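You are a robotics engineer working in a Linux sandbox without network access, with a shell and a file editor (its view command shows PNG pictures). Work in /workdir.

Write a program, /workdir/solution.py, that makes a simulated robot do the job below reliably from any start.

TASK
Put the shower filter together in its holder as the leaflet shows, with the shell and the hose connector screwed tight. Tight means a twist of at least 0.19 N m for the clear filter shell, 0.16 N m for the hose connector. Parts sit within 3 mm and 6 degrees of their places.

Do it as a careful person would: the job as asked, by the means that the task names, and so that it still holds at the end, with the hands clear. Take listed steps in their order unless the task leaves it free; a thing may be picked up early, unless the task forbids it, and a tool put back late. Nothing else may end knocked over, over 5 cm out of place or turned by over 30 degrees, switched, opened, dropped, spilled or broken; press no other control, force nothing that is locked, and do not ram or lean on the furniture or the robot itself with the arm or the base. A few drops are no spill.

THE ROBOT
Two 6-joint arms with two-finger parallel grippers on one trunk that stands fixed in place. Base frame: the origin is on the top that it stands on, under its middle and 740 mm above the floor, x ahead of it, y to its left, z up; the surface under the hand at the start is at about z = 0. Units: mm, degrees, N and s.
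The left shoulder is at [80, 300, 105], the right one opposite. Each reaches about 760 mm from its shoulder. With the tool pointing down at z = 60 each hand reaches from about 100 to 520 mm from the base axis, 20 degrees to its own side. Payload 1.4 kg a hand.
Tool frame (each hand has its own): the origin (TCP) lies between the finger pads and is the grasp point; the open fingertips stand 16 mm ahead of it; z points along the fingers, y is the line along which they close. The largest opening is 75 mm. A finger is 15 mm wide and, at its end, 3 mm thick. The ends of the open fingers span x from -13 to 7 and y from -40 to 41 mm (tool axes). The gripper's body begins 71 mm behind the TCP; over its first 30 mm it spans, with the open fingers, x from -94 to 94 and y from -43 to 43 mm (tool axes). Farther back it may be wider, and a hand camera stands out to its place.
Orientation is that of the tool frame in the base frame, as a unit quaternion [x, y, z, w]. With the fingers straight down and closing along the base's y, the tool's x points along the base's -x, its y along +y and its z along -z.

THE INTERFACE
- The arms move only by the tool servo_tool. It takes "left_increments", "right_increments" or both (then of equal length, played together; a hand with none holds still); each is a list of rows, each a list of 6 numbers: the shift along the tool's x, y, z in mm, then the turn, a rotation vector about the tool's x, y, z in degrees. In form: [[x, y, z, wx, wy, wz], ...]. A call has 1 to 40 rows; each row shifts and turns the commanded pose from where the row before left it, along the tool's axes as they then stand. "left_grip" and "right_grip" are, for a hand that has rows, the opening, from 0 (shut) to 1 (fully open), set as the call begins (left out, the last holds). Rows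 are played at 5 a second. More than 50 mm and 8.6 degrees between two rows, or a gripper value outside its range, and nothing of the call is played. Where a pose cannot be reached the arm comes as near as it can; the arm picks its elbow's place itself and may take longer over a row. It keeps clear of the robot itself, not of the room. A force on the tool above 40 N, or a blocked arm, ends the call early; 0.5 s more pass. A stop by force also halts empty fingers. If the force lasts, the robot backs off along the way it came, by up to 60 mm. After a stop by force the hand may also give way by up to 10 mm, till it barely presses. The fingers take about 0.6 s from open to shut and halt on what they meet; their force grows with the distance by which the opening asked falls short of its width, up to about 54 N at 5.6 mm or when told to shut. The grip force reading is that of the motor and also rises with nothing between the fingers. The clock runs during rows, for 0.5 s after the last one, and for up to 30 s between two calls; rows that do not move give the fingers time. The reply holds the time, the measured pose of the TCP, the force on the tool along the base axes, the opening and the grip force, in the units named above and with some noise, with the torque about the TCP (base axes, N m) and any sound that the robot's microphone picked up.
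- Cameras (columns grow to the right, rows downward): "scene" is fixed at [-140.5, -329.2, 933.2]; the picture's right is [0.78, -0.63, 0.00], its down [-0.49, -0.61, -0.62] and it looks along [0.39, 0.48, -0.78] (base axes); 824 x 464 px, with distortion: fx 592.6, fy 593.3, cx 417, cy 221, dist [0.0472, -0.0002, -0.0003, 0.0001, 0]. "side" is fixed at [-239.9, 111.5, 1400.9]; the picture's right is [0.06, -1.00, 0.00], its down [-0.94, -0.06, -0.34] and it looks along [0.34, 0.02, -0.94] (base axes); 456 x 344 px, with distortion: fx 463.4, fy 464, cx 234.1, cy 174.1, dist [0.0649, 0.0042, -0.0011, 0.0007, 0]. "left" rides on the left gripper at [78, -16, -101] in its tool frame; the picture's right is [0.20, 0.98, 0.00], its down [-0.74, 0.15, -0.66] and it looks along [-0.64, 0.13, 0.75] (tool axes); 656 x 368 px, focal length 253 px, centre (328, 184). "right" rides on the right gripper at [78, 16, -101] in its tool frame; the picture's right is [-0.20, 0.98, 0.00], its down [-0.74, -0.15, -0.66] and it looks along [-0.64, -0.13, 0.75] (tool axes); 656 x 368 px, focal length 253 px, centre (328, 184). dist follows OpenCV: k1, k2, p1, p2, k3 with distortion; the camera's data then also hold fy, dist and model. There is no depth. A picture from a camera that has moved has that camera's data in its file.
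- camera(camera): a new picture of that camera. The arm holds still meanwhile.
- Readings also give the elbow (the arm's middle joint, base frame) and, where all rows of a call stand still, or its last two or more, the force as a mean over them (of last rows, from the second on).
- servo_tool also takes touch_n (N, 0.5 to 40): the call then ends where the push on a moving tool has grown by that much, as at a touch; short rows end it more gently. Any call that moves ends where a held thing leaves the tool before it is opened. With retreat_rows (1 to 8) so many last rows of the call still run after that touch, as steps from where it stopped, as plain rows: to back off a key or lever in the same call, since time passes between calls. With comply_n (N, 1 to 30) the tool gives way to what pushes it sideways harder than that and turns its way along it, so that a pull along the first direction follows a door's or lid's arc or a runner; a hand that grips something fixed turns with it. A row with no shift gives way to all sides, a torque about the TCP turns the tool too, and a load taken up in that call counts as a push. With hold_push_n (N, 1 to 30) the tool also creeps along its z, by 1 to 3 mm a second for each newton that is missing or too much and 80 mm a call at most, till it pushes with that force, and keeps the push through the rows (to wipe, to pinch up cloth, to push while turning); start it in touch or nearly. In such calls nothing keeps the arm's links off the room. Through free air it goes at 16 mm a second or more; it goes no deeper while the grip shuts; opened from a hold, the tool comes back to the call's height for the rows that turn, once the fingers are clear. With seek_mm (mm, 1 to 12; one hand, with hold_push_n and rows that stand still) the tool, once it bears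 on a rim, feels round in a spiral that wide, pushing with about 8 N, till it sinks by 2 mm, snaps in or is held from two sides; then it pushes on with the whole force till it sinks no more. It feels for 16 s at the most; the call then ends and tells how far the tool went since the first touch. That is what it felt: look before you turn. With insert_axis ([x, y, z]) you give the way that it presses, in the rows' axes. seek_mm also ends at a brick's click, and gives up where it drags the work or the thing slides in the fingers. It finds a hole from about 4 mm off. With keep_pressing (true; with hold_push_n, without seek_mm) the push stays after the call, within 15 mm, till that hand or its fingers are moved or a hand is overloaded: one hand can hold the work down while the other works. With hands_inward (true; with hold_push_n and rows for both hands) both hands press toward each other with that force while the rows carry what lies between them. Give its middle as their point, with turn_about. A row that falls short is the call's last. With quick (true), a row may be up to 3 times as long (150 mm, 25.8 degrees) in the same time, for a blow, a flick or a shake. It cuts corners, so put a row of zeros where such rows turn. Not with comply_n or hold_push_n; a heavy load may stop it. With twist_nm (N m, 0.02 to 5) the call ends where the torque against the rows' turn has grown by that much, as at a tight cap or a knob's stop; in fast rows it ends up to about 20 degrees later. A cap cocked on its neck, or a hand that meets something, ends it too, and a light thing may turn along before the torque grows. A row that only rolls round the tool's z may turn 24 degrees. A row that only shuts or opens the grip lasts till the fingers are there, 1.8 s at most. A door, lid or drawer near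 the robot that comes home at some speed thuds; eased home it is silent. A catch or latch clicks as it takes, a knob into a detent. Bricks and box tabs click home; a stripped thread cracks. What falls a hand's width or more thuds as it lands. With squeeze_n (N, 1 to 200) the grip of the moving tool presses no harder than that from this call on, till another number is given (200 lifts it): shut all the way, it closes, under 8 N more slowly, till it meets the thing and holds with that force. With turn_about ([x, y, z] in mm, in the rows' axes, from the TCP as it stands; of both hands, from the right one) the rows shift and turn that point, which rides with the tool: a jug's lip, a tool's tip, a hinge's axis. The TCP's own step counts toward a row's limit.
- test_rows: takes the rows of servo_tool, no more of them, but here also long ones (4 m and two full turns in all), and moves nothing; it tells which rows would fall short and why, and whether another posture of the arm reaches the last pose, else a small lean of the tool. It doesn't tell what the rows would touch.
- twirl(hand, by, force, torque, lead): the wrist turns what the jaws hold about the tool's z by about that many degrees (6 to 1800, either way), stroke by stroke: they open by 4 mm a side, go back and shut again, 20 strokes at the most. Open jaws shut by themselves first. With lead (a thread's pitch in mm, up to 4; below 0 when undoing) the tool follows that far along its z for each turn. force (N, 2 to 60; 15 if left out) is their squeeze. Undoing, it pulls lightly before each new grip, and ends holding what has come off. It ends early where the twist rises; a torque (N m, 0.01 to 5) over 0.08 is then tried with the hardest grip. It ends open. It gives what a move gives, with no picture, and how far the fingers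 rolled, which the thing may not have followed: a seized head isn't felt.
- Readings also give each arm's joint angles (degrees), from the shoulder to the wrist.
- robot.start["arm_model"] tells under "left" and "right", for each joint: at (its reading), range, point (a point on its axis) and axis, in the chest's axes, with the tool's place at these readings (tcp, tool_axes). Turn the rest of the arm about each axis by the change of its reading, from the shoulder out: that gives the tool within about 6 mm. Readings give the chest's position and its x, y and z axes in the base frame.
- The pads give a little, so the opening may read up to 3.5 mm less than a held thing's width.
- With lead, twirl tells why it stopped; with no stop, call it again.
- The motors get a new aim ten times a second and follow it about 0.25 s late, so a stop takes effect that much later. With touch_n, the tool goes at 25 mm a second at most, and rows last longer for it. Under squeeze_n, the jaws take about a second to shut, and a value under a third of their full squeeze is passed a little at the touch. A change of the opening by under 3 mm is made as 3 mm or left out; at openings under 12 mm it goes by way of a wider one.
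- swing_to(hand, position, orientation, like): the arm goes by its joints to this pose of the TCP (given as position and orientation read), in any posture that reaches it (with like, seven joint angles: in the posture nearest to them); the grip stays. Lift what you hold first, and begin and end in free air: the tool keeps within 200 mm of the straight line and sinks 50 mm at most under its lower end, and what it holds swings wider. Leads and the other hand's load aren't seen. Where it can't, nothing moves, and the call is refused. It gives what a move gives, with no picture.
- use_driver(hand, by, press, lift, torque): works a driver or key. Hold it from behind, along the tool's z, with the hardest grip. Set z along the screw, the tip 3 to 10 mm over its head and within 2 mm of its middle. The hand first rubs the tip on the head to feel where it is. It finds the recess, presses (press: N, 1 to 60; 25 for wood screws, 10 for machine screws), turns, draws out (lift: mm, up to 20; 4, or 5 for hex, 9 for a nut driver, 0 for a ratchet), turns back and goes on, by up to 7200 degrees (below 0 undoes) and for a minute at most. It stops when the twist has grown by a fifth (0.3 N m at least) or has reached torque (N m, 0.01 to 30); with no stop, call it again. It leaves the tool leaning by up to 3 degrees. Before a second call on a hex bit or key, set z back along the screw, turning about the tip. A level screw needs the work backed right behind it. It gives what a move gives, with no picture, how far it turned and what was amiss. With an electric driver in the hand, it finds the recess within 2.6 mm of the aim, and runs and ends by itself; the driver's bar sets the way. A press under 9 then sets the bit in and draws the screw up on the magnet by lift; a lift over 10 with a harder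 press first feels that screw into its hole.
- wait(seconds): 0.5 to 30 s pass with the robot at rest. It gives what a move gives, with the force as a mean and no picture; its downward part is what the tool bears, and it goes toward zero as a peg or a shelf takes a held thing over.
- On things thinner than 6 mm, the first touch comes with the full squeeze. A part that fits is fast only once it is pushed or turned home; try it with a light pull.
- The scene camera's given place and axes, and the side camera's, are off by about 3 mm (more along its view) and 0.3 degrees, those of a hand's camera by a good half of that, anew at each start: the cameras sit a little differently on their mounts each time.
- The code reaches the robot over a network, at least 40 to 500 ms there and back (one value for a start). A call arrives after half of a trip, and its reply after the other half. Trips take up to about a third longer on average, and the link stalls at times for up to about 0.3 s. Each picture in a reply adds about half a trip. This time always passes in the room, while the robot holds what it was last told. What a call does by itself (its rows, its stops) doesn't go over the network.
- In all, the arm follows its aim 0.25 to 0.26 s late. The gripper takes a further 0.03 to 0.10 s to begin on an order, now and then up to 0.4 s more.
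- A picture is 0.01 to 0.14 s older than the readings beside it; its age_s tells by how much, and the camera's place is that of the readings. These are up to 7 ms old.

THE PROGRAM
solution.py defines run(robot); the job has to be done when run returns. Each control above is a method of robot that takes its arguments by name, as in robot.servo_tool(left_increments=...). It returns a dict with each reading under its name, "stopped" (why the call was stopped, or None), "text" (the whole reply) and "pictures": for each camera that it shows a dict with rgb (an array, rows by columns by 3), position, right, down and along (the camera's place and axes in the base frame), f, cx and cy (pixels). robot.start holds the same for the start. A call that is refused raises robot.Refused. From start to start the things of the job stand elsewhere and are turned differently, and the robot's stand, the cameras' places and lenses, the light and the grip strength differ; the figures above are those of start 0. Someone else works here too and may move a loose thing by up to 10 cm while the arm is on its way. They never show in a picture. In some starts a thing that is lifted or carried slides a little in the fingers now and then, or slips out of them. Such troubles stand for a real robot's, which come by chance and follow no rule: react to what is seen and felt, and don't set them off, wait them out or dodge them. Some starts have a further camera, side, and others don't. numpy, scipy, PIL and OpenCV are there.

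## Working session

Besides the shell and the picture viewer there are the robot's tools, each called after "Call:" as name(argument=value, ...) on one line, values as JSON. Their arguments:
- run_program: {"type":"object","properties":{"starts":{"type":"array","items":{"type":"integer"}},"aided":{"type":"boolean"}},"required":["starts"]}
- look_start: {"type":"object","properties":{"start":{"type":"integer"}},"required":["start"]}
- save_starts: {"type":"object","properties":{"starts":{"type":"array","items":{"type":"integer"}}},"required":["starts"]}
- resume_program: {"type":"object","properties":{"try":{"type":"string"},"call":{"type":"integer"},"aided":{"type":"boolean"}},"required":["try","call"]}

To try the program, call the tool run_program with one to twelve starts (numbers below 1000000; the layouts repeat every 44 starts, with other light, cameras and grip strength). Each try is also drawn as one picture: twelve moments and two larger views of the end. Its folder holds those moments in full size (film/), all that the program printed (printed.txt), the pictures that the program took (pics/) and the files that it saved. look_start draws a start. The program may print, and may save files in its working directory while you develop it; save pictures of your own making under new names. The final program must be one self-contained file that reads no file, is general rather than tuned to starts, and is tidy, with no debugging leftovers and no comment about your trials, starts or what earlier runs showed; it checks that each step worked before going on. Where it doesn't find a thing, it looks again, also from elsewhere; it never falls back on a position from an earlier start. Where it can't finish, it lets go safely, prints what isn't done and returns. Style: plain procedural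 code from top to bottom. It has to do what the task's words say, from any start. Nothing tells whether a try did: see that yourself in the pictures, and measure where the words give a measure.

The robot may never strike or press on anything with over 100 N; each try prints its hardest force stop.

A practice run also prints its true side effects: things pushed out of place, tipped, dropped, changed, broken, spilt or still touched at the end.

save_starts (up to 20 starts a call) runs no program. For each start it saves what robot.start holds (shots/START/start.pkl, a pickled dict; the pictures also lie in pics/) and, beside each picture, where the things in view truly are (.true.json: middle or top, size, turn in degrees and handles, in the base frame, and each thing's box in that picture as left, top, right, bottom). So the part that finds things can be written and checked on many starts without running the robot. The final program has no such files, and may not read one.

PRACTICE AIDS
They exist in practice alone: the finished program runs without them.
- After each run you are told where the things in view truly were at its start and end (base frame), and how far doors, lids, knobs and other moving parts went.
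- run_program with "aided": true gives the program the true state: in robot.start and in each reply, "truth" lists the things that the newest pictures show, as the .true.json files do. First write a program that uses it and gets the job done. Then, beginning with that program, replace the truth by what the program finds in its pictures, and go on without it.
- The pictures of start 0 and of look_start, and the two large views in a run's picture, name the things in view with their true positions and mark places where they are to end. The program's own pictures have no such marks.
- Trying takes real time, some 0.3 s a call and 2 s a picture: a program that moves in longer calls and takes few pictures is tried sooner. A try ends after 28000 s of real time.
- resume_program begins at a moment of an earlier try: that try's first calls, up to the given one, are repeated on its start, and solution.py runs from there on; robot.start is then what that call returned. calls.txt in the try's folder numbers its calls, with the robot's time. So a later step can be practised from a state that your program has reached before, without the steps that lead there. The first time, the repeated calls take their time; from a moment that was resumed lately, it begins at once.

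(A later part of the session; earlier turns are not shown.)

```bash
cd /workdir && cat lib/c_motion.py lib/d_vision.py
```

```text
# ---------------------------------------------------------------- moving

# How far the command has to lead each joint against its friction, rising and falling.
USUAL_DRAG = np.array([[0.42, 0.9, 0.75, 0.95, 0.8, 0.8], [-0.42, -0.9, -1.25, -0.95, -0.8, -0.8]])
PAD_MIDDLE = np.array([-3.0, 0.0, 8.0])
LIFTED = np.array([0.0, 5.0, -10.0, -15.0, 0.0, 0.0])
RAISED = np.array([0.0, -22.0, -8.0, -12.0, 0.0, 0.0])


def take_readings(reply):
    job.reply = reply
    for hand, arm in job.arms.items():
        q = read_joints(reply, hand)
        arm.heading = np.where(np.abs(q - arm.q) > 0.06, np.sign(q - arm.q), arm.heading)
        arm.q, arm.opening = q, reply[hand + "_grip_width"]


def command(hand, aims, opening=None, **options):
    """Plays commanded joint angles, a row each. Returns why the robot stopped early, or None."""
    arm = job.arms[hand]
    rows = []
    for a, b in zip([arm.aim, *aims], aims):
        step = nudge_of(inv(tool_pose(hand, a)) @ tool_pose(hand, b))
        poses = tool_pose(hand, np.linspace(a, b, int(max(norm(step[:3]) / 48, norm(step[3:]) / 8.3)) + 2))
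        rows += nudge_of(inv(poses[:-1]) @ poses[1:]).tolist()
    if opening is not None:
        options[hand + "_grip"] = float(np.clip(opening / FULL_OPENING, 0, 1))
    for first in range(0, len(rows), 40):
        take_readings(job.robot.servo_tool(**{hand + "_increments": rows[first:first + 40]}, **options))
        stopped = job.reply["stopped"]
        if stopped:
            arm.aim = arm.q
            if arm.load or "left the tool" not in stopped:
                return stopped
            return command(hand, aims[norm(aims - arm.q, axis=1).argmin():], None, **options)
    arm.aim = aims[-1]
    return None


def follow(hand, path, free=True, rest=3, **options):
    """Leads the arm through true joint angles. In free air it also learns the joints' friction."""
    arm = job.arms[hand]
    at, heading, aims = arm.q, arm.heading, []
    for q in path:
        step = q - at - joint_error(hand, q, heading)
        if aims and np.abs(step).max() < 0.04:
            aims.append(aims[-1])
            continue
        moving = np.abs(step) > 0.04
        heading = np.where(moving, np.sign(step), heading)
        at = np.where(moving, q - joint_error(hand, q, heading), at)
        aims.append(at + np.where(moving, np.where(heading > 0, *arm.drag), arm.drag.mean(0)))
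    aims = np.clip(aims + aims[-1:] * rest, LOW + 0.8, HIGH - 0.8)
    stopped = command(hand, aims, **options)
    if free and not stopped:
        for way, sign in enumerate((1, -1)):
            lead = np.clip(arm.aim - arm.q, USUAL_DRAG[way] - 1.5, USUAL_DRAG[way] + 1.5)
            arm.drag[way] = np.where(moving & (heading == sign), lead, arm.drag[way])
    return stopped


def slopes_at(hand, point):
    """How a point that rides with the tool moves for each degree of each joint."""
    q = true_joints(hand)
    places = apply(tool_pose(hand, q + 0.01 * np.eye(7, 6)), point[None])[:, 0]
    return (places[:6] - places[6]).T / 0.01


def trim(hand, point, place, within):
    """Brings a point that rides with the tool to a place, by the shoulder and the wrist alone.

    A joint that is to move only a little takes a run-up, for from rest it would stick or jump.
    """
    for _ in range(5):
        error = place - apply(true_tool(hand), point[None])[0]
        if norm(error[:2]) < within and abs(error[2]) < 1.5:
            break
        slopes, step = slopes_at(hand, point), np.zeros(6)
        for joints, weights in (([3, 4], np.array([1, 1, 0.1])), ([1, 3, 4], np.ones(3))):
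            system = np.vstack([weights[:, None] * slopes[:, joints], 0.2 * np.eye(len(joints))])
            step[joints] = np.linalg.lstsq(system, np.r_[weights * error, np.zeros(len(joints))], rcond=None)[0]
            left = error - slopes @ step
            if norm(left[:2]) < within and abs(left[2]) < 1.5:
                break
        step = np.where(np.abs(step) * norm(slopes, axis=0) < 0.5 * within, 0, step.clip(-2.5, 2.5))
        run_up = np.where(np.abs(step) < 0.6, -0.7 * np.sign(step), 0)
        run_up[1] = min(step[1], 0) - 0.6 if step[1] and step[1] < 0.6 else 0
        follow(hand, true_joints(hand) + ([run_up] * 3 + [step] if run_up.any() else [step]))


def settle(hand, goal, within):
    """Corrects the arm till its pads are that many mm from where the goal puts them."""
    if np.abs(goal - true_joints(hand)).max() > 0.5:
        follow(hand, [goal])
    trim(hand, PAD_MIDDLE, apply(tool_pose(hand, goal), PAD_MIDDLE[None])[0], within)


def joint_line(hand, corners, pace=1.0):
    """Joint angles in short steps from the first corner through the others."""
    path = []
    for a, b in zip(corners[:-1], corners[1:]):
        places = tool_pose(hand, np.linspace(a, b, 9))[:, :3, 3]
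        steps = max(norm(np.diff(places, axis=0), axis=1).max() * 8 / 28, np.abs(b - a).max() / 7,
                    (abs(b[0] - a[0]) + abs((b - a)[1:4].sum()) + np.abs(b - a)[4:].sum()) / 7.5) / pace
        path.extend(np.linspace(a, b, int(steps) + 2)[1:])


def straight_line(hand, pose, step):
    start = true_tool(hand)
    change = nudge_of(inv(start) @ pose)
    steps = int(max(norm(change[:3]) / step, norm(change[3:]) / 5)) + 1
    path = joints_for(hand, start @ nudge(np.outer(np.arange(1, steps + 1) / steps, change)))
    if joint_room(hand, path).min() < -1:
        raise Trouble("the arm does not reach along its way")
    return path


def glide(hand, pose, step=10.0, within=None, **options):
    """Moves the tool in a straight line."""
    path = straight_line(hand, pose, step)
    stopped = follow(hand, path, **options)
    if stopped:
        raise Trouble(stopped)
    if within:
        settle(hand, path[-1], within)


def detours(hand, q):
    """Postures over the given one by which the arm can leave it or come to it."""
    raised = RAISED + [q[0], 0, 0, 0, 0.5 * q[4], q[5]]
    above = joints_for(hand, rise(45.0) @ tool_pose(hand, q))
    lift = [above] if joint_room(hand, above) > 2 else []
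    return [[], lift, [q + 0.3 * (raised - q)], lift + [q + 0.6 * (raised - q)], lift + [raised],
            lift + [raised, RAISED + [q[0], 0, 0, 0, 0, 0]]]


def travel(hand, goal, opening=None, within=None):
    """Moves the arm to true joint angles by the shortest way that keeps clear of everything."""
    arm, start = job.arms[hand], true_joints(hand)
    paths = [joint_line(hand, [start, *leave, *come[::-1], goal], 0.6 if arm.load else 1.0)
             for leave in detours(hand, start) for come in detours(hand, goal)]
    best, least = None, np.inf
    for path in sorted(paths, key=len):
        fine = np.vstack([np.linspace(a, b, 2, endpoint=False) for a, b in zip([start, *path], path)] + [goal])
        gaps = clearance(hand, fine, max(arm.opening, opening or 0), arm.load)
        places = tool_pose(hand, fine)[:, :3, 3]
        gone = np.r_[0, norm(np.diff(places, axis=0), axis=1).cumsum()]
        wanted = np.minimum(25.0, np.minimum(gaps[0] + 0.15 * gone, gaps[-1] + 0.15 * (gone[-1] - gone)) - 3)
        lack = max((wanted - gaps).max(), 0) + 10 * max(min(gaps[0], gaps[-1], 5) - gaps.min() - 3, 0)
        away = [norm(places[:, :2] - places[end, :2], axis=1) + places[end, 2] - 12 for end in (0, -1)]
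        lack += 0.1 * max((np.minimum(np.minimum(*away), 190 if arm.load else 130) - places[:, 2]).max(), 0)
        if lack < least:
            best, least = path, lack
        if lack == 0:
            break
    if least > 45:
        raise Trouble("no free way for the %s arm" % hand)
    stopped = follow(hand, best, opening=opening)
    if stopped:
        raise Trouble(stopped)
    if within:
        settle(hand, goal, within)


def parked(hand):
    return RAISED + [45 * SIDE[hand], 0, 0, 0, 0, 0]


def park(hand):
    if np.abs(true_joints(hand) - parked(hand)).max() > 8:
        travel(hand, parked(hand))


def set_grip(hand, opening, squeeze=200, rows=4):
    """Works the fingers while the arm rests."""
    arm = job.arms[hand]
    command(hand, np.tile(arm.q + arm.drag.mean(0), (rows, 1)), opening, squeeze_n=squeeze)
    return arm.opening


# ---------------------------------------------------------------- fitting outlines to pictures

FINGER_CORNERS = np.array([(x, y, z) for z, front, back, thick in ((16, 7, -13, 3), (-19, 10, -24, 8), (-60, 11, -70, 25),
                                                                  (-70, 11, -88, 26))
                           for x in (front, back) for y in (0, thick)], float)


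def picture_pose(picture):
    axes = np.array([picture["right"], picture["down"], picture["along"]]).T
    return frame(picture["position"], Rotation.from_matrix(axes).as_matrix())


def make_view(picture, camera):
    """A picture made ready for fitting: no distortion, its gradients, and which pixels the fingers leave free."""
    rgb = np.ascontiguousarray(picture["rgb"], np.uint8)
    lens = np.array([[picture["f"], 0, picture["cx"] - 0.5], [0, picture.get("fy", picture["f"]), picture["cy"] - 0.5],
                     [0, 0, 1]])
    free = np.ones(rgb.shape[:2], np.uint8)
    if picture.get("dist") is not None:
        rgb, free = (cv2.undistort(image, lens, np.asarray(picture["dist"], float)) for image in (rgb, free))
    colours = cv2.cvtColor(rgb, cv2.COLOR_RGB2YCrCb).astype(np.float32)
    soft = cv2.GaussianBlur(np.dstack([110 * np.log(colours[..., 0] + 40), 1.5 * colours[..., 1:]]), (0, 0), 0.7)
    view = SimpleNamespace(camera=camera, rgb=rgb, lens=lens, free=free, pose=job.shift @ picture_pose(picture), slack=10.0,
                           gx=cv2.Sobel(soft, -1, 1, 0, scale=0.125), gy=cv2.Sobel(soft, -1, 0, 1, scale=0.125))
    if camera in SIDE:
        arm = job.arms[camera]
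        view.q, view.heading = joints_for(camera, picture_pose(picture) @ inv(arm.mount)), arm.heading
        view.slack = 9.0 if len(arm.sightings) > 1 else 40.0
        fingers = np.zeros_like(free)
        fingers[283:] = 1
        for sign in (1, -1):
            corners = (FINGER_CORNERS + [0, arm.opening / 2, 0]) * [1, sign, 1]
            uv = pixels(view, apply(inv(arm.mount @ nudge(arm.errors[3])), corners)).round().astype(np.int32)
            for first in (0, 4, 8):
                cv2.fillConvexPoly(fingers, cv2.convexHull(uv[first:first + 8]), 1)
        view.free = 1 - cv2.dilate(fingers, np.ones((9, 9), np.uint8))
        view.pose = camera_pose(camera, view.q, view.heading)
    return view


def look(camera):
    return make_view(job.robot.camera(camera=camera)["pictures"][camera], camera)


def camera_pose(hand, q, heading, errors=None):
    """Where a hand's camera truly is at the joint angles read."""
    arm = job.arms[hand]
    errors = arm.errors if errors is None else errors
    return tool_pose(hand, q + joint_error(hand, q, heading, errors)) @ arm.mount @ nudge(errors[3])


def pixels(view, points):
    """Pixels of points given in the camera's axes."""
    return points[..., :2] / np.maximum(points[..., 2:], 1.0) * np.diag(view.lens)[:2] + view.lens[:2, 2]


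def usable(view, points):
    """Which points (in the camera's axes) fall on free pixels."""
    uv = pixels(view, points).round().astype(int)
    height, width = view.free.shape
    inside = (points[..., 2] > 20) & (uv > 2).all(-1) & (uv < [width - 3, height - 3]).all(-1)
    return inside & (view.free[uv[..., 1].clip(0, height - 1), uv[..., 0].clip(0, width - 1)] > 0)


def hidden(points, eye, solids, grown):
    """Which points lie behind upright cylinders, grown by so much, as seen from the eye."""
    d = eye - points
    a = np.maximum((d[:, :2] ** 2).sum(1), 1e-9)
    b = (points[:, :2] * d[:, :2]).sum(1) / a
    c = (points[:, :2] ** 2).sum(1)
    dz = np.where(np.abs(d[:, 2]) < 1e-6, 1e-6, d[:, 2])
    hit = np.zeros(len(points), bool)
    for r, z0, z1 in solids:
        half = np.sqrt(np.maximum(b * b - (c - (r + grown) ** 2) / a, 0))
        t0, t1 = (z0 - grown - points[:, 2]) / dz, (z1 + grown - points[:, 2]) / dz
        enter = np.maximum(np.maximum(-b - half, np.minimum(t0, t1)), 0)
        hit |= enter < np.minimum(np.minimum(half - b, np.maximum(t0, t1)), 1)
    return hit


def outline(name, eye):
    """Points on a thing's edges as seen from the eye: rows of place, tangent, outward direction and tone."""
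    rows = []

    def line(a, b, out, count, tone):
        places = a + np.outer((np.arange(count) + 0.5) / count, b - a)
        rows.append(np.c_[places, np.tile(np.r_[(b - a) / norm(b - a), out, tone], (count, 1))])

    def ring(middle, r, count, tone):
        axes = turn(2, np.arange(count) * 360 / count)
        rows.append(np.c_[middle + r * axes[..., 0], axes[..., 1], axes[..., 0], np.full(count, tone)])

    for z, r, count, tone in SHAPES[name].rings:
        ring(z * UP, r, count, tone)
    for r, z0, z1, count, tone in SHAPES[name].walls:
        spread = np.arccos(min(r / max(np.hypot(*eye[:2]), 1e-6), 1.0))
        for out in turn(2, np.degrees(np.arctan2(eye[1], eye[0]) + np.array([spread, -spread])))[..., 0]:
            line(r * out + z0 * UP, r * out + z1 * UP, out, count, tone)
    if name == "holder":
        for side, axes in enumerate(turn(2, [0, 90, 180, 270])):
            out, half = axes[:, 0], PLATE[side % 2]
            along, top = axes[:, 1] * (PLATE[1 - side % 2] - 4), out * (half - 0.3) + (PLATE[2] - 0.3) * UP
            ring(np.sign(out + axes[:, 1]).round() * [38, 53, 0] + 12 * UP, 4.1, 10, 1)
            if out @ eye > half:
                line(out * half - along, out * half + along, out, 16, -1)
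            else:
                line(top - along, top + along, out, 32, -1)
            if out @ eye > half + 0.3 * eye[2]:
                line(top - along, top + along, out, 16, 1)
    rows = np.vstack(rows)
    return rows[~hidden(rows[:, :3], eye, SHAPES[name].solids, -0.25)]


def traced(view, name, pose, others):
    """The visible edge points of a thing at a pose: places on it, pixels, normals in the picture and tones."""
    seen = inv(view.pose) @ pose
    rows = outline(name, inv(seen)[:3, 3])
    keep = usable(view, apply(seen, rows[:, :3]))
    for other, where in others.items():
        if other != name and other in SHAPES:
            to_other = inv(where)
            keep &= ~hidden(apply(to_other @ pose, rows[:, :3]), (to_other @ view.pose)[:3, 3], SHAPES[other].solids, 0.7)
    rows = rows[keep]
    uv, ahead, outside = (pixels(view, apply(seen, rows[:, :3] + 0.2 * step)) for step in (0, rows[:, 3:6], rows[:, 6:9]))
    normals = (ahead - uv)[:, ::-1] * [-1, 1] / np.maximum(norm(ahead - uv, axis=1, keepdims=True), 1e-9)
    normals *= np.where(((outside - uv) * normals).sum(1, keepdims=True) < 0, -1, 1)
    return rows[:, :3], uv, normals, rows[:, 9]


def nearest_edges(view, uv, normals, tones, reach):
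    """For each point, how far along its normal the fitting edge lies, and how clear that edge is (0 to 1)."""
    offsets = np.arange(-np.ceil(reach * 2) - 1, np.ceil(reach * 2) + 2) * 0.5
    tangents = normals[:, ::-1] * [1, -1]
    gx = gy = 0
    for side in (-1.0, 0.0, 1.0):
        at = (uv[:, None] + offsets[:, None] * normals[:, None] + side * tangents[:, None]).astype(np.float32)
        gx = gx + cv2.remap(view.gx, at, None, cv2.INTER_CUBIC) / 3
        gy = gy + cv2.remap(view.gy, at, None, cv2.INTER_CUBIC) / 3
    across, along = (gx * v[:, None, :1] + gy * v[:, None, 1:] for v in (normals, tangents))
    across[..., 0] *= across[..., 0] * tones[:, None] <= 0
    strength = np.sqrt(np.maximum((across ** 2).sum(-1) - 1.5 * (along ** 2).sum(-1), 0))
    mid = strength[:, 1:-1]
    merit = ((mid >= strength[:, :-2]) & (mid > strength[:, 2:])) * mid / (mid + 6.0)
    merit *= np.exp(-0.5 * (offsets[1:-1] / (0.7 * reach)) ** 2)
    k = merit.argmax(1) + 1
    a, b, c = (strength[np.arange(len(uv)), k + d] for d in (-1, 0, 1))
    shift = offsets[k] + 0.25 * np.clip((a - c) / np.minimum(a - 2 * b + c, -1e-6), -1, 1)
    return shift, (merit.max(1) > 0) * b / (b + 6.0)


def edge_maps(view):
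    """For twelve directions, how clear an edge lies at or next to each pixel."""
    if not hasattr(view, "maps"):
        xx, xy, yy = ((a * b).sum(-1) for a, b in ((view.gx, view.gx), (view.gx, view.gy), (view.gy, view.gy)))
        view.maps = []
        for angle in np.arange(12) * np.pi / 6:
            edge = np.sqrt(np.maximum((xx - yy) * np.cos(angle) + 2 * xy * np.sin(angle) - 0.6 * (xx + yy), 0) / 0.4)
            edge = cv2.dilate((edge / (edge + 8)).astype(np.float32), np.ones((3, 3), np.uint8))
            view.maps.append(np.where(view.free, cv2.GaussianBlur(edge, (0, 0), 1.0), np.float32(0.15)))
    return view.maps


def search(view, name, poses, reach, others, keep=4):
    """Slides the outlines of these poses over the picture and gives the best matches, swung about the camera."""
    maps = np.pad(edge_maps(view), ((0, 0), (reach, reach), (reach, reach)), constant_values=0.15)
    found = []
    for pose in poses:
        _, uv, normals, _ = traced(view, name, pose, others)
        if len(uv) < 15:
            continue
        ways = np.round(np.arctan2(normals[:, 1], normals[:, 0]) / np.pi * 12).astype(int) % 12
        total = sum(maps[way, v:v + 2 * reach + 1, u:u + 2 * reach + 1] for (u, v), way in zip(uv.round().astype(int), ways))
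        for _ in range(2):
            _, score, _, at = cv2.minMaxLoc(total)
            cv2.circle(total, at, 3, 0, -1)
            a, b = (inv(view.lens) @ np.append(uv.mean(0) + shift, 1) for shift in (0, np.array(at) - reach))
            swing = nudge(np.r_[0, 0, 0, np.degrees(np.cross(a, b) / norm(a) / norm(b))])
            found.append((score / len(uv), view.pose @ swing @ inv(view.pose) @ pose))
    return [pose for _, pose in sorted(found, key=lambda f: -f[0])[:keep]]


def refine(view, name, pose, expected, spread, others, reaches=(4, 3, 2, 2, 1.5, 1.5)):
    """Fits a thing's pose to the edges. It is held near the expected pose by the spread (mm, degrees; its own axes)."""
    fit = SimpleNamespace(pose=pose, support=0.0, points=0, information=np.zeros((6, 6)))
    prior = np.diag(np.asarray(spread, float) ** -2)
    for reach in reaches:
        places, uv, normals, tones = traced(view, name, fit.pose, others)
        if len(uv) < 15:
            fit.support = 0.0
            break
        shift, weight = nearest_edges(view, uv, normals, tones, reach)
        weight = weight / (1 + (shift / (0.4 * reach)) ** 2) ** 2
        moved = pixels(view, apply(inv(view.pose) @ fit.pose @ nudge(0.01 * np.eye(6)), places))
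        slopes = ((moved - uv) * normals).sum(-1) / 0.01
        fit.information, fit.support, fit.points = (slopes * weight) @ slopes.T, weight.mean(), len(uv)
        pull = (slopes * weight) @ shift - prior @ nudge_of(inv(expected) @ fit.pose)
        fit.pose = fit.pose @ nudge(np.linalg.solve(fit.information + prior, pull))
    return fit


def in_view():
    """All things with their poses, those in the hands included."""
    return dict(job.things, **{arm.load[0]: true_tool(hand) @ arm.load[1] for hand, arm in job.arms.items() if arm.load})


def locate(view, name, expected, spread, reach, trials=None, others=None):
    """The best fit of a thing within so many pixels of its expected pose or of the trial poses."""
    others = in_view() if others is None else others
    starts = [expected] + search(view, name, [expected] if trials is None else trials, reach, others)
    return max((refine(view, name, start, expected, spread, others) for start in starts), key=lambda fit: fit.support)


# ---------------------------------------------------------------- learning the arms' errors from the holder

def calibrate():
    """Fits both arms' errors and the holder's place to all sightings of the holder."""
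    def unpack(x):
        errors = USUAL_ERRORS + ERROR_SPREAD * x[3:].reshape(2, 4, 6)
        return job.holder_guess @ frame([*(job.holder_doubt * x[:2]), 0], turn(2, 5 * x[2])), dict(zip(SIDE, errors))

    def misfit(x):
        holder, errors = unpack(x)
        parts = [x]
        for hand, (q, heading, seen, weight) in sightings.items():
            slip = nudge_of(inv(camera_pose(hand, q, heading, errors[hand]) @ seen) @ holder)
            slip = (weight @ slip[..., None])[..., 0]
            parts.append((slip / (1 + (slip ** 2).sum(1, keepdims=True) / 12) ** 0.35).ravel())
        return np.concatenate(parts)

    sightings = {hand: [np.array(column) for column in zip(*arm.sightings)]
                 for hand, arm in job.arms.items() if arm.sightings}
    job.unknowns = least_squares(misfit, job.unknowns, method="lm", xtol=1e-4, ftol=1e-4).x
    job.things["holder"], errors = unpack(job.unknowns)
    for hand, arm in job.arms.items():
        arm.errors = errors[hand]


def sight_holder(view):
    """Measures the holder in a hand's picture and improves the calibration with it."""
    arm, holder = job.arms[view.camera], job.things["holder"]
    if len(arm.sightings) < 2:
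        ray = (inv(view.pose) @ holder)[:3, 3]
        trials = [view.pose @ nudge(np.r_[ray * scale, ray / norm(ray) * angle]) @ inv(view.pose) @ holder
                  for scale in (-0.06, 0, 0.06) for angle in (-10, -5, 0, 5, 10)]
        fit = locate(view, "holder", holder, [30, 30, 30, 5, 5, 5], 55, trials)
    else:
        fit = locate(view, "holder", holder, [6, 6, 6, 1.5, 1.5, 1.5], 12)
    if fit.support < 0.27 or fit.points < 60:
        return False
    noise = inv(fit.information + 1e-4 * np.eye(6)) + np.diag([0.35, 0.35, 0.5, 0.15, 0.15, 0.12]) ** 2
    arm.sightings.append((view.q, view.heading, inv(view.pose) @ fit.pose, np.linalg.cholesky(inv(noise)).T))
    calibrate()
    view.pose = camera_pose(view.camera, view.q, view.heading)
    return True


def viewpoint(hand, target, distance, roll=None, gap=30.0):
    """Joint angles from which a hand's camera sees the target past the open fingers, as steeply as may be."""
    arm = job.arms[hand]
    swing = np.degrees(np.arctan2(*(target - foot(hand))[1::-1]))
    rolls = np.arange(-90, 91, 30) if roll is None else roll + np.array([-15, 0, 15])
    pitch, lean, rolls, far, low = (g.ravel() for g in np.meshgrid(np.arange(-50, 21, 10), np.arange(-30, 31, 15), rolls,
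                                                                   [1.0, 1.2, 1.45], [-0.42, -0.2]))
    axes = turn(2, swing) @ turn(1, pitch) @ turn(0, lean) @ turn(2, rolls) @ DOWNWARD
    ray = np.stack([0 * low, low, 1 + 0 * low], 1) @ arm.mount[:3, :3].T
    ray = (axes @ (ray / norm(ray, axis=1, keepdims=True))[..., None])[..., 0]
    q = joints_for(hand, frame(target - distance * far[:, None] * ray - axes @ arm.mount[:3, 3], axes))
    cost = 60 * np.abs(np.arccos(-ray[:, 2]) - 0.5) + 60 * (far - 1) + 0.1 * np.abs(q[:, 4])
    cost += 0.1 * np.abs(q[:, 5] - (arm.q[5] if roll is None else roll))
    order = [i for i in np.argsort(cost) if joint_room(hand, q[i]) > 6][:200]
    for i in order:
        if clearance(hand, q[i], FULL_OPENING, arm.load) > gap:
            return q[i]
    return None


def learn_arm(hand):
    """Shows a hand the holder from several sides."""
    arm = job.arms[hand]
    park(other_hand(hand))
    for roll, distance in ((0, 260), (-75, 210), (0, 190), (75, 210), (35, 240), (-35, 240)):
        q = viewpoint(hand, job.things["holder"][:3, 3] + 30 * UP, distance, roll, 30 if arm.sightings else 50)
        if q is not None and len(arm.sightings) < 4:
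            travel(hand, q)
            sight_holder(look(hand))
    return len(arm.sightings) >= 2
```

```bash
cd /workdir && cat lib/e_find.py
```

```text
# ---------------------------------------------------------------- finding things anywhere on the table

REACHABLE = np.array([[-40.0, -620.0], [640.0, 620.0]])
FOOT_PLATE = np.array([(x, y, z) for x in (22, 102) for y in (194, 406) for z in (0, 8)], float)
LEAFLET_CORNERS = LEAFLET * [(x, y, z) for x, z in ((-1, 0), (0.39, 1), (1, 0)) for y in (-1, 1)]
CIRCLE = turn(2, np.arange(0, 360, 15))[..., 0]


def hulls(name):
    """A thing's convex pieces, each as points."""
    if name == "leaflet":
        return [LEAFLET_CORNERS]
    pieces = [np.vstack([r * CIRCLE + z * UP for z in (z0, z1)]) for r, z0, z1 in SHAPES[name].solids]
    if name == "holder":
        pieces.append(PLATE * [(x, y, z) for x in (-1, 1) for y in (-1, 1) for z in (0, 1)])
    return pieces


def paint(view, mask, pieces, pose, corner=(0, 0)):
    """Fills the outlines of convex pieces at a pose into a mask whose corner lies at that pixel."""
    for piece in pieces:
        seen = apply(inv(view.pose) @ pose, piece)
        if (seen[:, 2] > 20).sum() > 2:
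            uv = (pixels(view, seen[seen[:, 2] > 20]) - corner).clip(-3000, 3000)
            cv2.fillConvexPoly(mask, cv2.convexHull((8 * uv).round().astype(np.int32)), 1, shift=3)
    return mask


def robot_mask(view):
    """The pixels that show the robot itself."""
    mask = 1 - view.free
    balls = [MAST_BALLS]
    for hand in SIDE:
        paint(view, mask, [FOOT_PLATE * [1, SIDE[hand], 1]], np.eye(4))
        balls.append(stand_balls(hand))
        middles, radii = arm_balls(hand, true_joints(hand), job.arms[hand].opening, job.arms[hand].load)
        balls.append(np.c_[middles, radii][-8 if hand == view.camera else 0:])
    for *middle, r in np.vstack(balls):
        ray = middle - view.pose[:3, 3]
        across = np.linalg.svd(ray[None])[2][1:]
        if norm(ray) > r + 40:
            paint(view, mask, [middle + (r + 14) * CIRCLE[:, :2] @ across], np.eye(4))
    return mask


def on_table(view, uv, height):
    """Where the rays of pixels reach that height."""
    rays = np.concatenate([uv, np.ones_like(uv[..., :1])], -1) @ (view.pose[:3, :3] @ inv(view.lens)).T
    return view.pose[:3, 3] + rays * (height - view.pose[2, 3]) / np.minimum(rays[..., 2:], -1e-3)


def in_reach(places, more=0):
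    return ((places[..., :2] > REACHABLE[0] - [0, more]) & (places[..., :2] < REACHABLE[1] + more)).all(-1)


def ramp(value, zero, one):
    return np.clip((value - zero) / (one - zero), 0, 1).astype(np.float32)


def sort_colours(view):
    """Adds to a view how much each pixel looks like the table and like each thing."""
    rgb = cv2.GaussianBlur(view.rgb.astype(np.float32), (0, 0), 0.6) + 8
    light, blue = np.log(rgb.mean(-1)), np.log(rgb[..., 2] / rgb[..., 0])
    places = on_table(view, np.dstack(np.meshgrid(np.arange(light.shape[1]), np.arange(light.shape[0]))), 0.0)
    view.robot, view.beyond = robot_mask(view), ~in_reach(places, 60)
    table = ~view.beyond & (view.robot == 0) & (blue > 0.08)
    table &= blue > 0.75 * np.median(np.append(blue[table], 0.4))

    def relative(values):
        usual = np.median(np.append(values[table], 0.4))
        return values - (cv2.blur(values * table, (101, 101)) + 0.02 * usual) / (cv2.blur(1.0 * table, (101, 101)) + 0.02)

    light, blue = relative(light), relative(blue)
    rough = np.sqrt(np.abs(cv2.blur(light ** 2, (5, 5)) - cv2.blur(light, (5, 5)) ** 2))
    view.table = ramp(blue, -0.19, -0.09) * ramp(light, -1.2, -0.8) * ramp(light, 0.55, 0.35)
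    other, black = 1 - view.table, ramp(light, -0.95, -1.35)
    orange = cv2.dilate(ramp(blue, -0.65, -0.95) * ramp(light, -1.2, -0.7), np.ones((5, 5)))
    plain = other * (1 - orange)
    view.like = {"leaflet": other * (0.5 + 0.5 * ramp(light, -0.3, 0.1)),
                 "holder": plain * np.maximum(ramp(light, 0.0, -0.3), 0.6 * ramp(rough, 0.1, 0.25)),
                 "strainer": other * (0.3 + 0.7 * orange) * (1 - black),
                 "core": black,
                 "sleeve": plain * np.maximum(ramp(blue, -0.27, -0.39) * ramp(light, -0.6, 0.0), 0.35),
                 "shell": plain * (1 - black) * (0.5 + 0.5 * ramp(blue, -0.46, -0.36) * ramp(light, -0.7, -0.3)),
                 "connector": np.maximum(plain * (0.4 + 0.6 * ramp(rough, 0.1, 0.25)), 0.7 * ramp(rough, 0.2, 0.35))
                 * (1 - orange) * (1 - 0.6 * black)}
    view.table *= view.free


def evidence(view, name):
    """For each pixel, what speaks for its lying inside a thing's outline, and just outside it."""
    if not hasattr(view, "like"):
        sort_colours(view)
    taken = np.zeros_like(view.free)
    for other, pose in job.things.items():
        if other != name:
            paint(view, taken, hulls(other), pose)
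    open_ = (cv2.dilate(taken, np.ones((5, 5), np.uint8)) | view.robot | view.beyond) == 0
    like = view.like[name]
    return np.dstack([open_ * (1.4 * like - 0.4) * (1 - view.table * (like < 0.5)) - view.table * (like < 0.5),
                      -0.8 * open_ * (like + 1 - view.table) / 2]).astype(np.float32)


def match(view, gains, name, pose, slack):
    """How well a picture bears out a thing within so many mm of a pose (1 at best), and where it fits best."""
    pieces = hulls(name)
    points = np.vstack(pieces)
    middle = (points.min(0) + points.max(0)) / 2
    size, middle = norm(points - middle, axis=1).max(), apply(pose, middle[None])[0]
    ray = apply(inv(view.pose), middle[None])[0]
    if ray[2] < 0.5 * size + 20:
        return 0.0, pose
    cell = size / (36 if name == "leaflet" else 18)
    half, play = int(1.15 * size / cell) + 5, int(slack / cell) + 1
    swing = Rotation.align_vectors([ray], [UP])[0].as_matrix()
    aimed = SimpleNamespace(pose=view.pose @ frame(axes=swing),
                            lens=np.array([[norm(ray) / cell, 0, half + play], [0, norm(ray) / cell, half + play], [0, 0, 1]]))
    patch = cv2.warpPerspective(gains, aimed.lens @ swing.T @ inv(view.lens), (2 * (half + play) + 1,) * 2)
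    inside = paint(aimed, np.zeros((2 * half + 1,) * 2, np.uint8), pieces, pose, (play, play))
    rim = cv2.dilate(inside, np.ones((9, 9), np.uint8)) - cv2.dilate(inside, np.ones((3, 3), np.uint8))
    template = np.dstack([inside / inside.sum(), rim / max(rim.sum(), 1)]).astype(np.float32)
    shifts = np.hypot(*np.mgrid[-play:play + 1, -play:play + 1]) / play
    _, score, _, at = cv2.minMaxLoc(cv2.matchTemplate(patch, template, cv2.TM_CCORR) - 0.02 * shifts ** 2)
    return score, frame(on_table(aimed, np.array(at) + half, middle[2]) - middle) @ pose


def spots(view, gains, name):
    """The places on the table where a picture has the most of a thing's look."""
    if name == "leaflet":
        return [np.array([x, y, 0.0]) for x in (460, 560, 660) for y in range(-400, 401, 100)]
    part = SHAPES[name]
    width = 0.5 * part.radius * view.lens[0, 0] / max(1.25 * view.pose[2, 3], 150)
    heat, found = cv2.GaussianBlur(np.maximum(gains[..., 0], 0) ** 2, (0, 0), max(width, 1.5)), []
    for _ in range(8):
        _, top, _, at = cv2.minMaxLoc(heat)
        cv2.circle(heat, at, int(4 * width) + 2, 0, -1)
        if top > 0.08:
            found.append(on_table(view, np.array(at), min(part.height / 2, 30)) * [1, 1, 0])
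    return found


def resting(name, lying):
    """A thing's poses on the table with its middle over the origin."""
    if name not in PARTS:
        return spin(np.arange(-32, 33, 8) if name == "leaflet" else np.arange(-90, 90, 10))
    pose = frame(axes=turn(1, lying * (123 if name == "strainer" else 90))) @ rise(-SHAPES[name].height / 2)
    pose = rise(-apply(pose, np.vstack(hulls(name)))[:, 2].min()) @ pose
    return spin(np.arange(0, 360, 15) if lying else [0]) @ pose


def middle_of(name, pose):
    return pose[:3, 3] + pose[:3, 2] * (SHAPES[name].height / 2 if name in SHAPES else 0)


def about_middle(name, pose, angle):
    """The pose turned about the upright line through the thing's middle."""
    middle = frame(middle_of(name, pose))
    return middle @ spin(angle) @ inv(middle) @ pose


def upright(pose):
    return pose[2, 2] > 0.9


def detect(name, views):
    """The pose of a thing that the pictures bear out best, and how well."""
    gains = [evidence(view, name) for view in views]
    rests = np.concatenate([resting(name, lying) for lying in (False, True)[:1 + (name in PARTS)]])
    trials = []
    for view, gain in zip(views, gains):
        for spot in spots(view, gain, name):
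            slack = 60 if name == "leaflet" else 0.4 * SHAPES[name].height + 8
            score, pose = max((match(view, gain, name, frame(spot) @ rest, slack) for rest in rests), key=lambda m: m[0])
            if score > 0.1 and in_reach(pose[:3, 3], 90 if name == "leaflet" else 0):
                trials.append((score, view, gain, pose))
    best, most = None, 0.0
    for _, view, gain, pose in sorted(trials, key=lambda t: -t[0])[:8]:
        for step in (3.0, 1.5):
            turned = [about_middle(name, pose, step * k) for k in (0, -1, 1)]
            pose = max((match(view, gain, name, p, 12) for p in turned), key=lambda m: m[0])[1]
        matches = [match(other, other_gain, name, pose, max(other.slack, view.slack)) for other, other_gain in zip(views, gains)]
        scores = np.array([score for score, _ in matches])
        if scores.sum() > most:
            weights = np.maximum(scores, 0) ** 3 / np.array([other.slack for other in views]) ** 2
            best, most = frame(np.average([p[:3, 3] for _, p in matches], 0, weights), pose[:3, :3]), scores.sum()
    return best, most


def fit_on_table(view, name, pose):
    """Fits the edges of a loose part near a pose."""
    spread = [8, 8, 2.5, 0.5, 0.5, 0.01] if upright(pose) else [2.5, 8, 8, 8, 0.5, 0.01]
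    trials = [about_middle(name, pose, angle) for angle in ((0,) if upright(pose) else (-5, 0, 5))]
    return locate(view, name, pose, spread, 8, trials)


def see_part(view, name, slack):
    """Measures a loose part within so many mm of where it is thought to be. Returns whether it is there."""
    score, pose = match(view, evidence(view, name), name, job.things[name], slack)
    if score < 0.3:
        return False
    fit = max((fit_on_table(view, name, start) for start in (pose, job.things[name])), key=lambda fit: fit.support)
    job.things[name] = fit.pose if fit.support > 0.12 else pose
    return True


def recognise(view, name):
    """Seeks a part in the whole of a close picture, standing or lying. Returns whether it is there."""
    pose, score = detect(name, [view])
    if score < 0.42:
        return False
    gains, (x, y, _) = evidence(view, name), middle_of(name, pose)
    guesses = [frame([x, y, 0]) @ resting(name, False)[0]]
    lying = [match(view, gains, name, frame([x, y, 0]) @ rest, 15) for rest in resting(name, True)]
    best = max(lying, key=lambda m: m[0])[1]
    guesses += [best, about_middle(name, best, 180)]
    ranked = []
    for guess in guesses:
        fit = fit_on_table(view, name, match(view, gains, name, guess, 25)[1])
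        ranked.append((match(view, gains, name, fit.pose, 2)[0] + 1.5 * fit.support + 0.05 * upright(guess), fit.pose))
    job.things[name] = max(ranked, key=lambda r: r[0])[1]
    return True


def inspect(name, hand):
    """Has a close look at a part, and at its neighbours. Returns whether it is there."""
    for _ in range(3):
        middle = middle_of(name, job.things[name])
        q = viewpoint(hand, middle, 170)
        if q is None:
            hand = other_hand(hand)
            continue
        park(other_hand(hand))
        travel(hand, q, FULL_OPENING)
        view = look(hand)
        for other in PARTS:
            if other in job.things and other != name and other not in job.seated and upright(job.things[other]):
                see_part(view, other, 16)
        if not recognise(view, name):
            break
        if norm(middle_of(name, job.things[name]) - middle) < 35:
            return True
    del job.things[name]
    return False


def fixed_views():
    """The pictures of the fixed cameras, with both arms out of the way."""
    for hand in SIDE:
        park(hand)
    return [look(camera) for camera in job.robot.start["pictures"] if camera not in SIDE]


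def survey_views(near):
    """Yields pictures of the whole table from the raised hands, beginning near a place."""
    stations = [(hand, RAISED + [swing * SIDE[hand], 0, 0, 0, -38 * way * SIDE[hand], 90 * way * SIDE[hand]])
                for hand in SIDE for swing, way in ((-75, 1), (-35, 1), (10, 1), (55, -1), (-100, -1), (-55, -1), (-10, -1))]
    for hand, q in sorted(stations, key=lambda s: norm(tool_pose(*s)[:2, 3] - near[:2])):
        park(other_hand(hand))
        travel(hand, q, FULL_OPENING)
        yield look(hand)


def nearer_hand(place):
    return "left" if place[1] > 0 else "right"


def find(name):
    """Seeks a part with the fixed cameras, then with those of the hands, and has a close look at each likely spot."""
    near = job.last_seen.get(name, job.things["holder"][:3, 3])
    for views in chain([fixed_views()], ([view] for view in survey_views(near))):
        pose, score = detect(name, views)
        if score > 0.25:
            job.things[name] = pose
            if inspect(name, nearer_hand(pose[:3, 3])):
                return
    raise Trouble("the %s is nowhere to be seen" % name)


def note_things(views):
    """Enters what the pictures show of the things that are not known yet."""
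    for name in ("leaflet", "holder", "strainer", "sleeve", "core", "shell", "connector"):
        if name not in job.things:
            pose, score = detect(name, views)
            if score > (0.5 if name == "holder" else 0.3 if name == "leaflet" else 0.4):
                job.things[name] = pose
                if name == "holder":
                    job.holder_guess, job.holder_doubt = pose, 0.6 * min(view.slack for view in views)


def survey():
    """Finds the things, and learns from the holder where the hands truly are."""
    views = [make_view(picture, camera) for camera, picture in job.robot.start["pictures"].items() if camera not in SIDE]
    for view in views:
        sort_colours(view)
    for hand in SIDE:
        follow(hand, joint_line(hand, [true_joints(hand), LIFTED, parked(hand)]))
    note_things(views + fixed_views())
    stations = survey_views(np.array([250.0, 0.0]))
    while not {"leaflet", "holder"} <= set(job.things) and (view := next(stations, None)):
        note_things([view])
    if "holder" not in job.things:
        raise Trouble("the holder is nowhere to be seen")
    first = nearer_hand(job.things["holder"][:3, 3])
    job.hands = [hand for hand in (first, other_hand(first)) if learn_arm(hand)]
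    if not job.hands:
        raise Trouble("no hand's camera makes out the holder")
    if job.holder_doubt < 10:
        job.shift = frame(job.things["holder"][:3, 3] - job.holder_guess[:3, 3])
        job.things.update({name: job.shift @ pose for name, pose in job.things.items() if name != "holder"})
    for name in PARTS:
        if name not in job.things:
            find(name)
```

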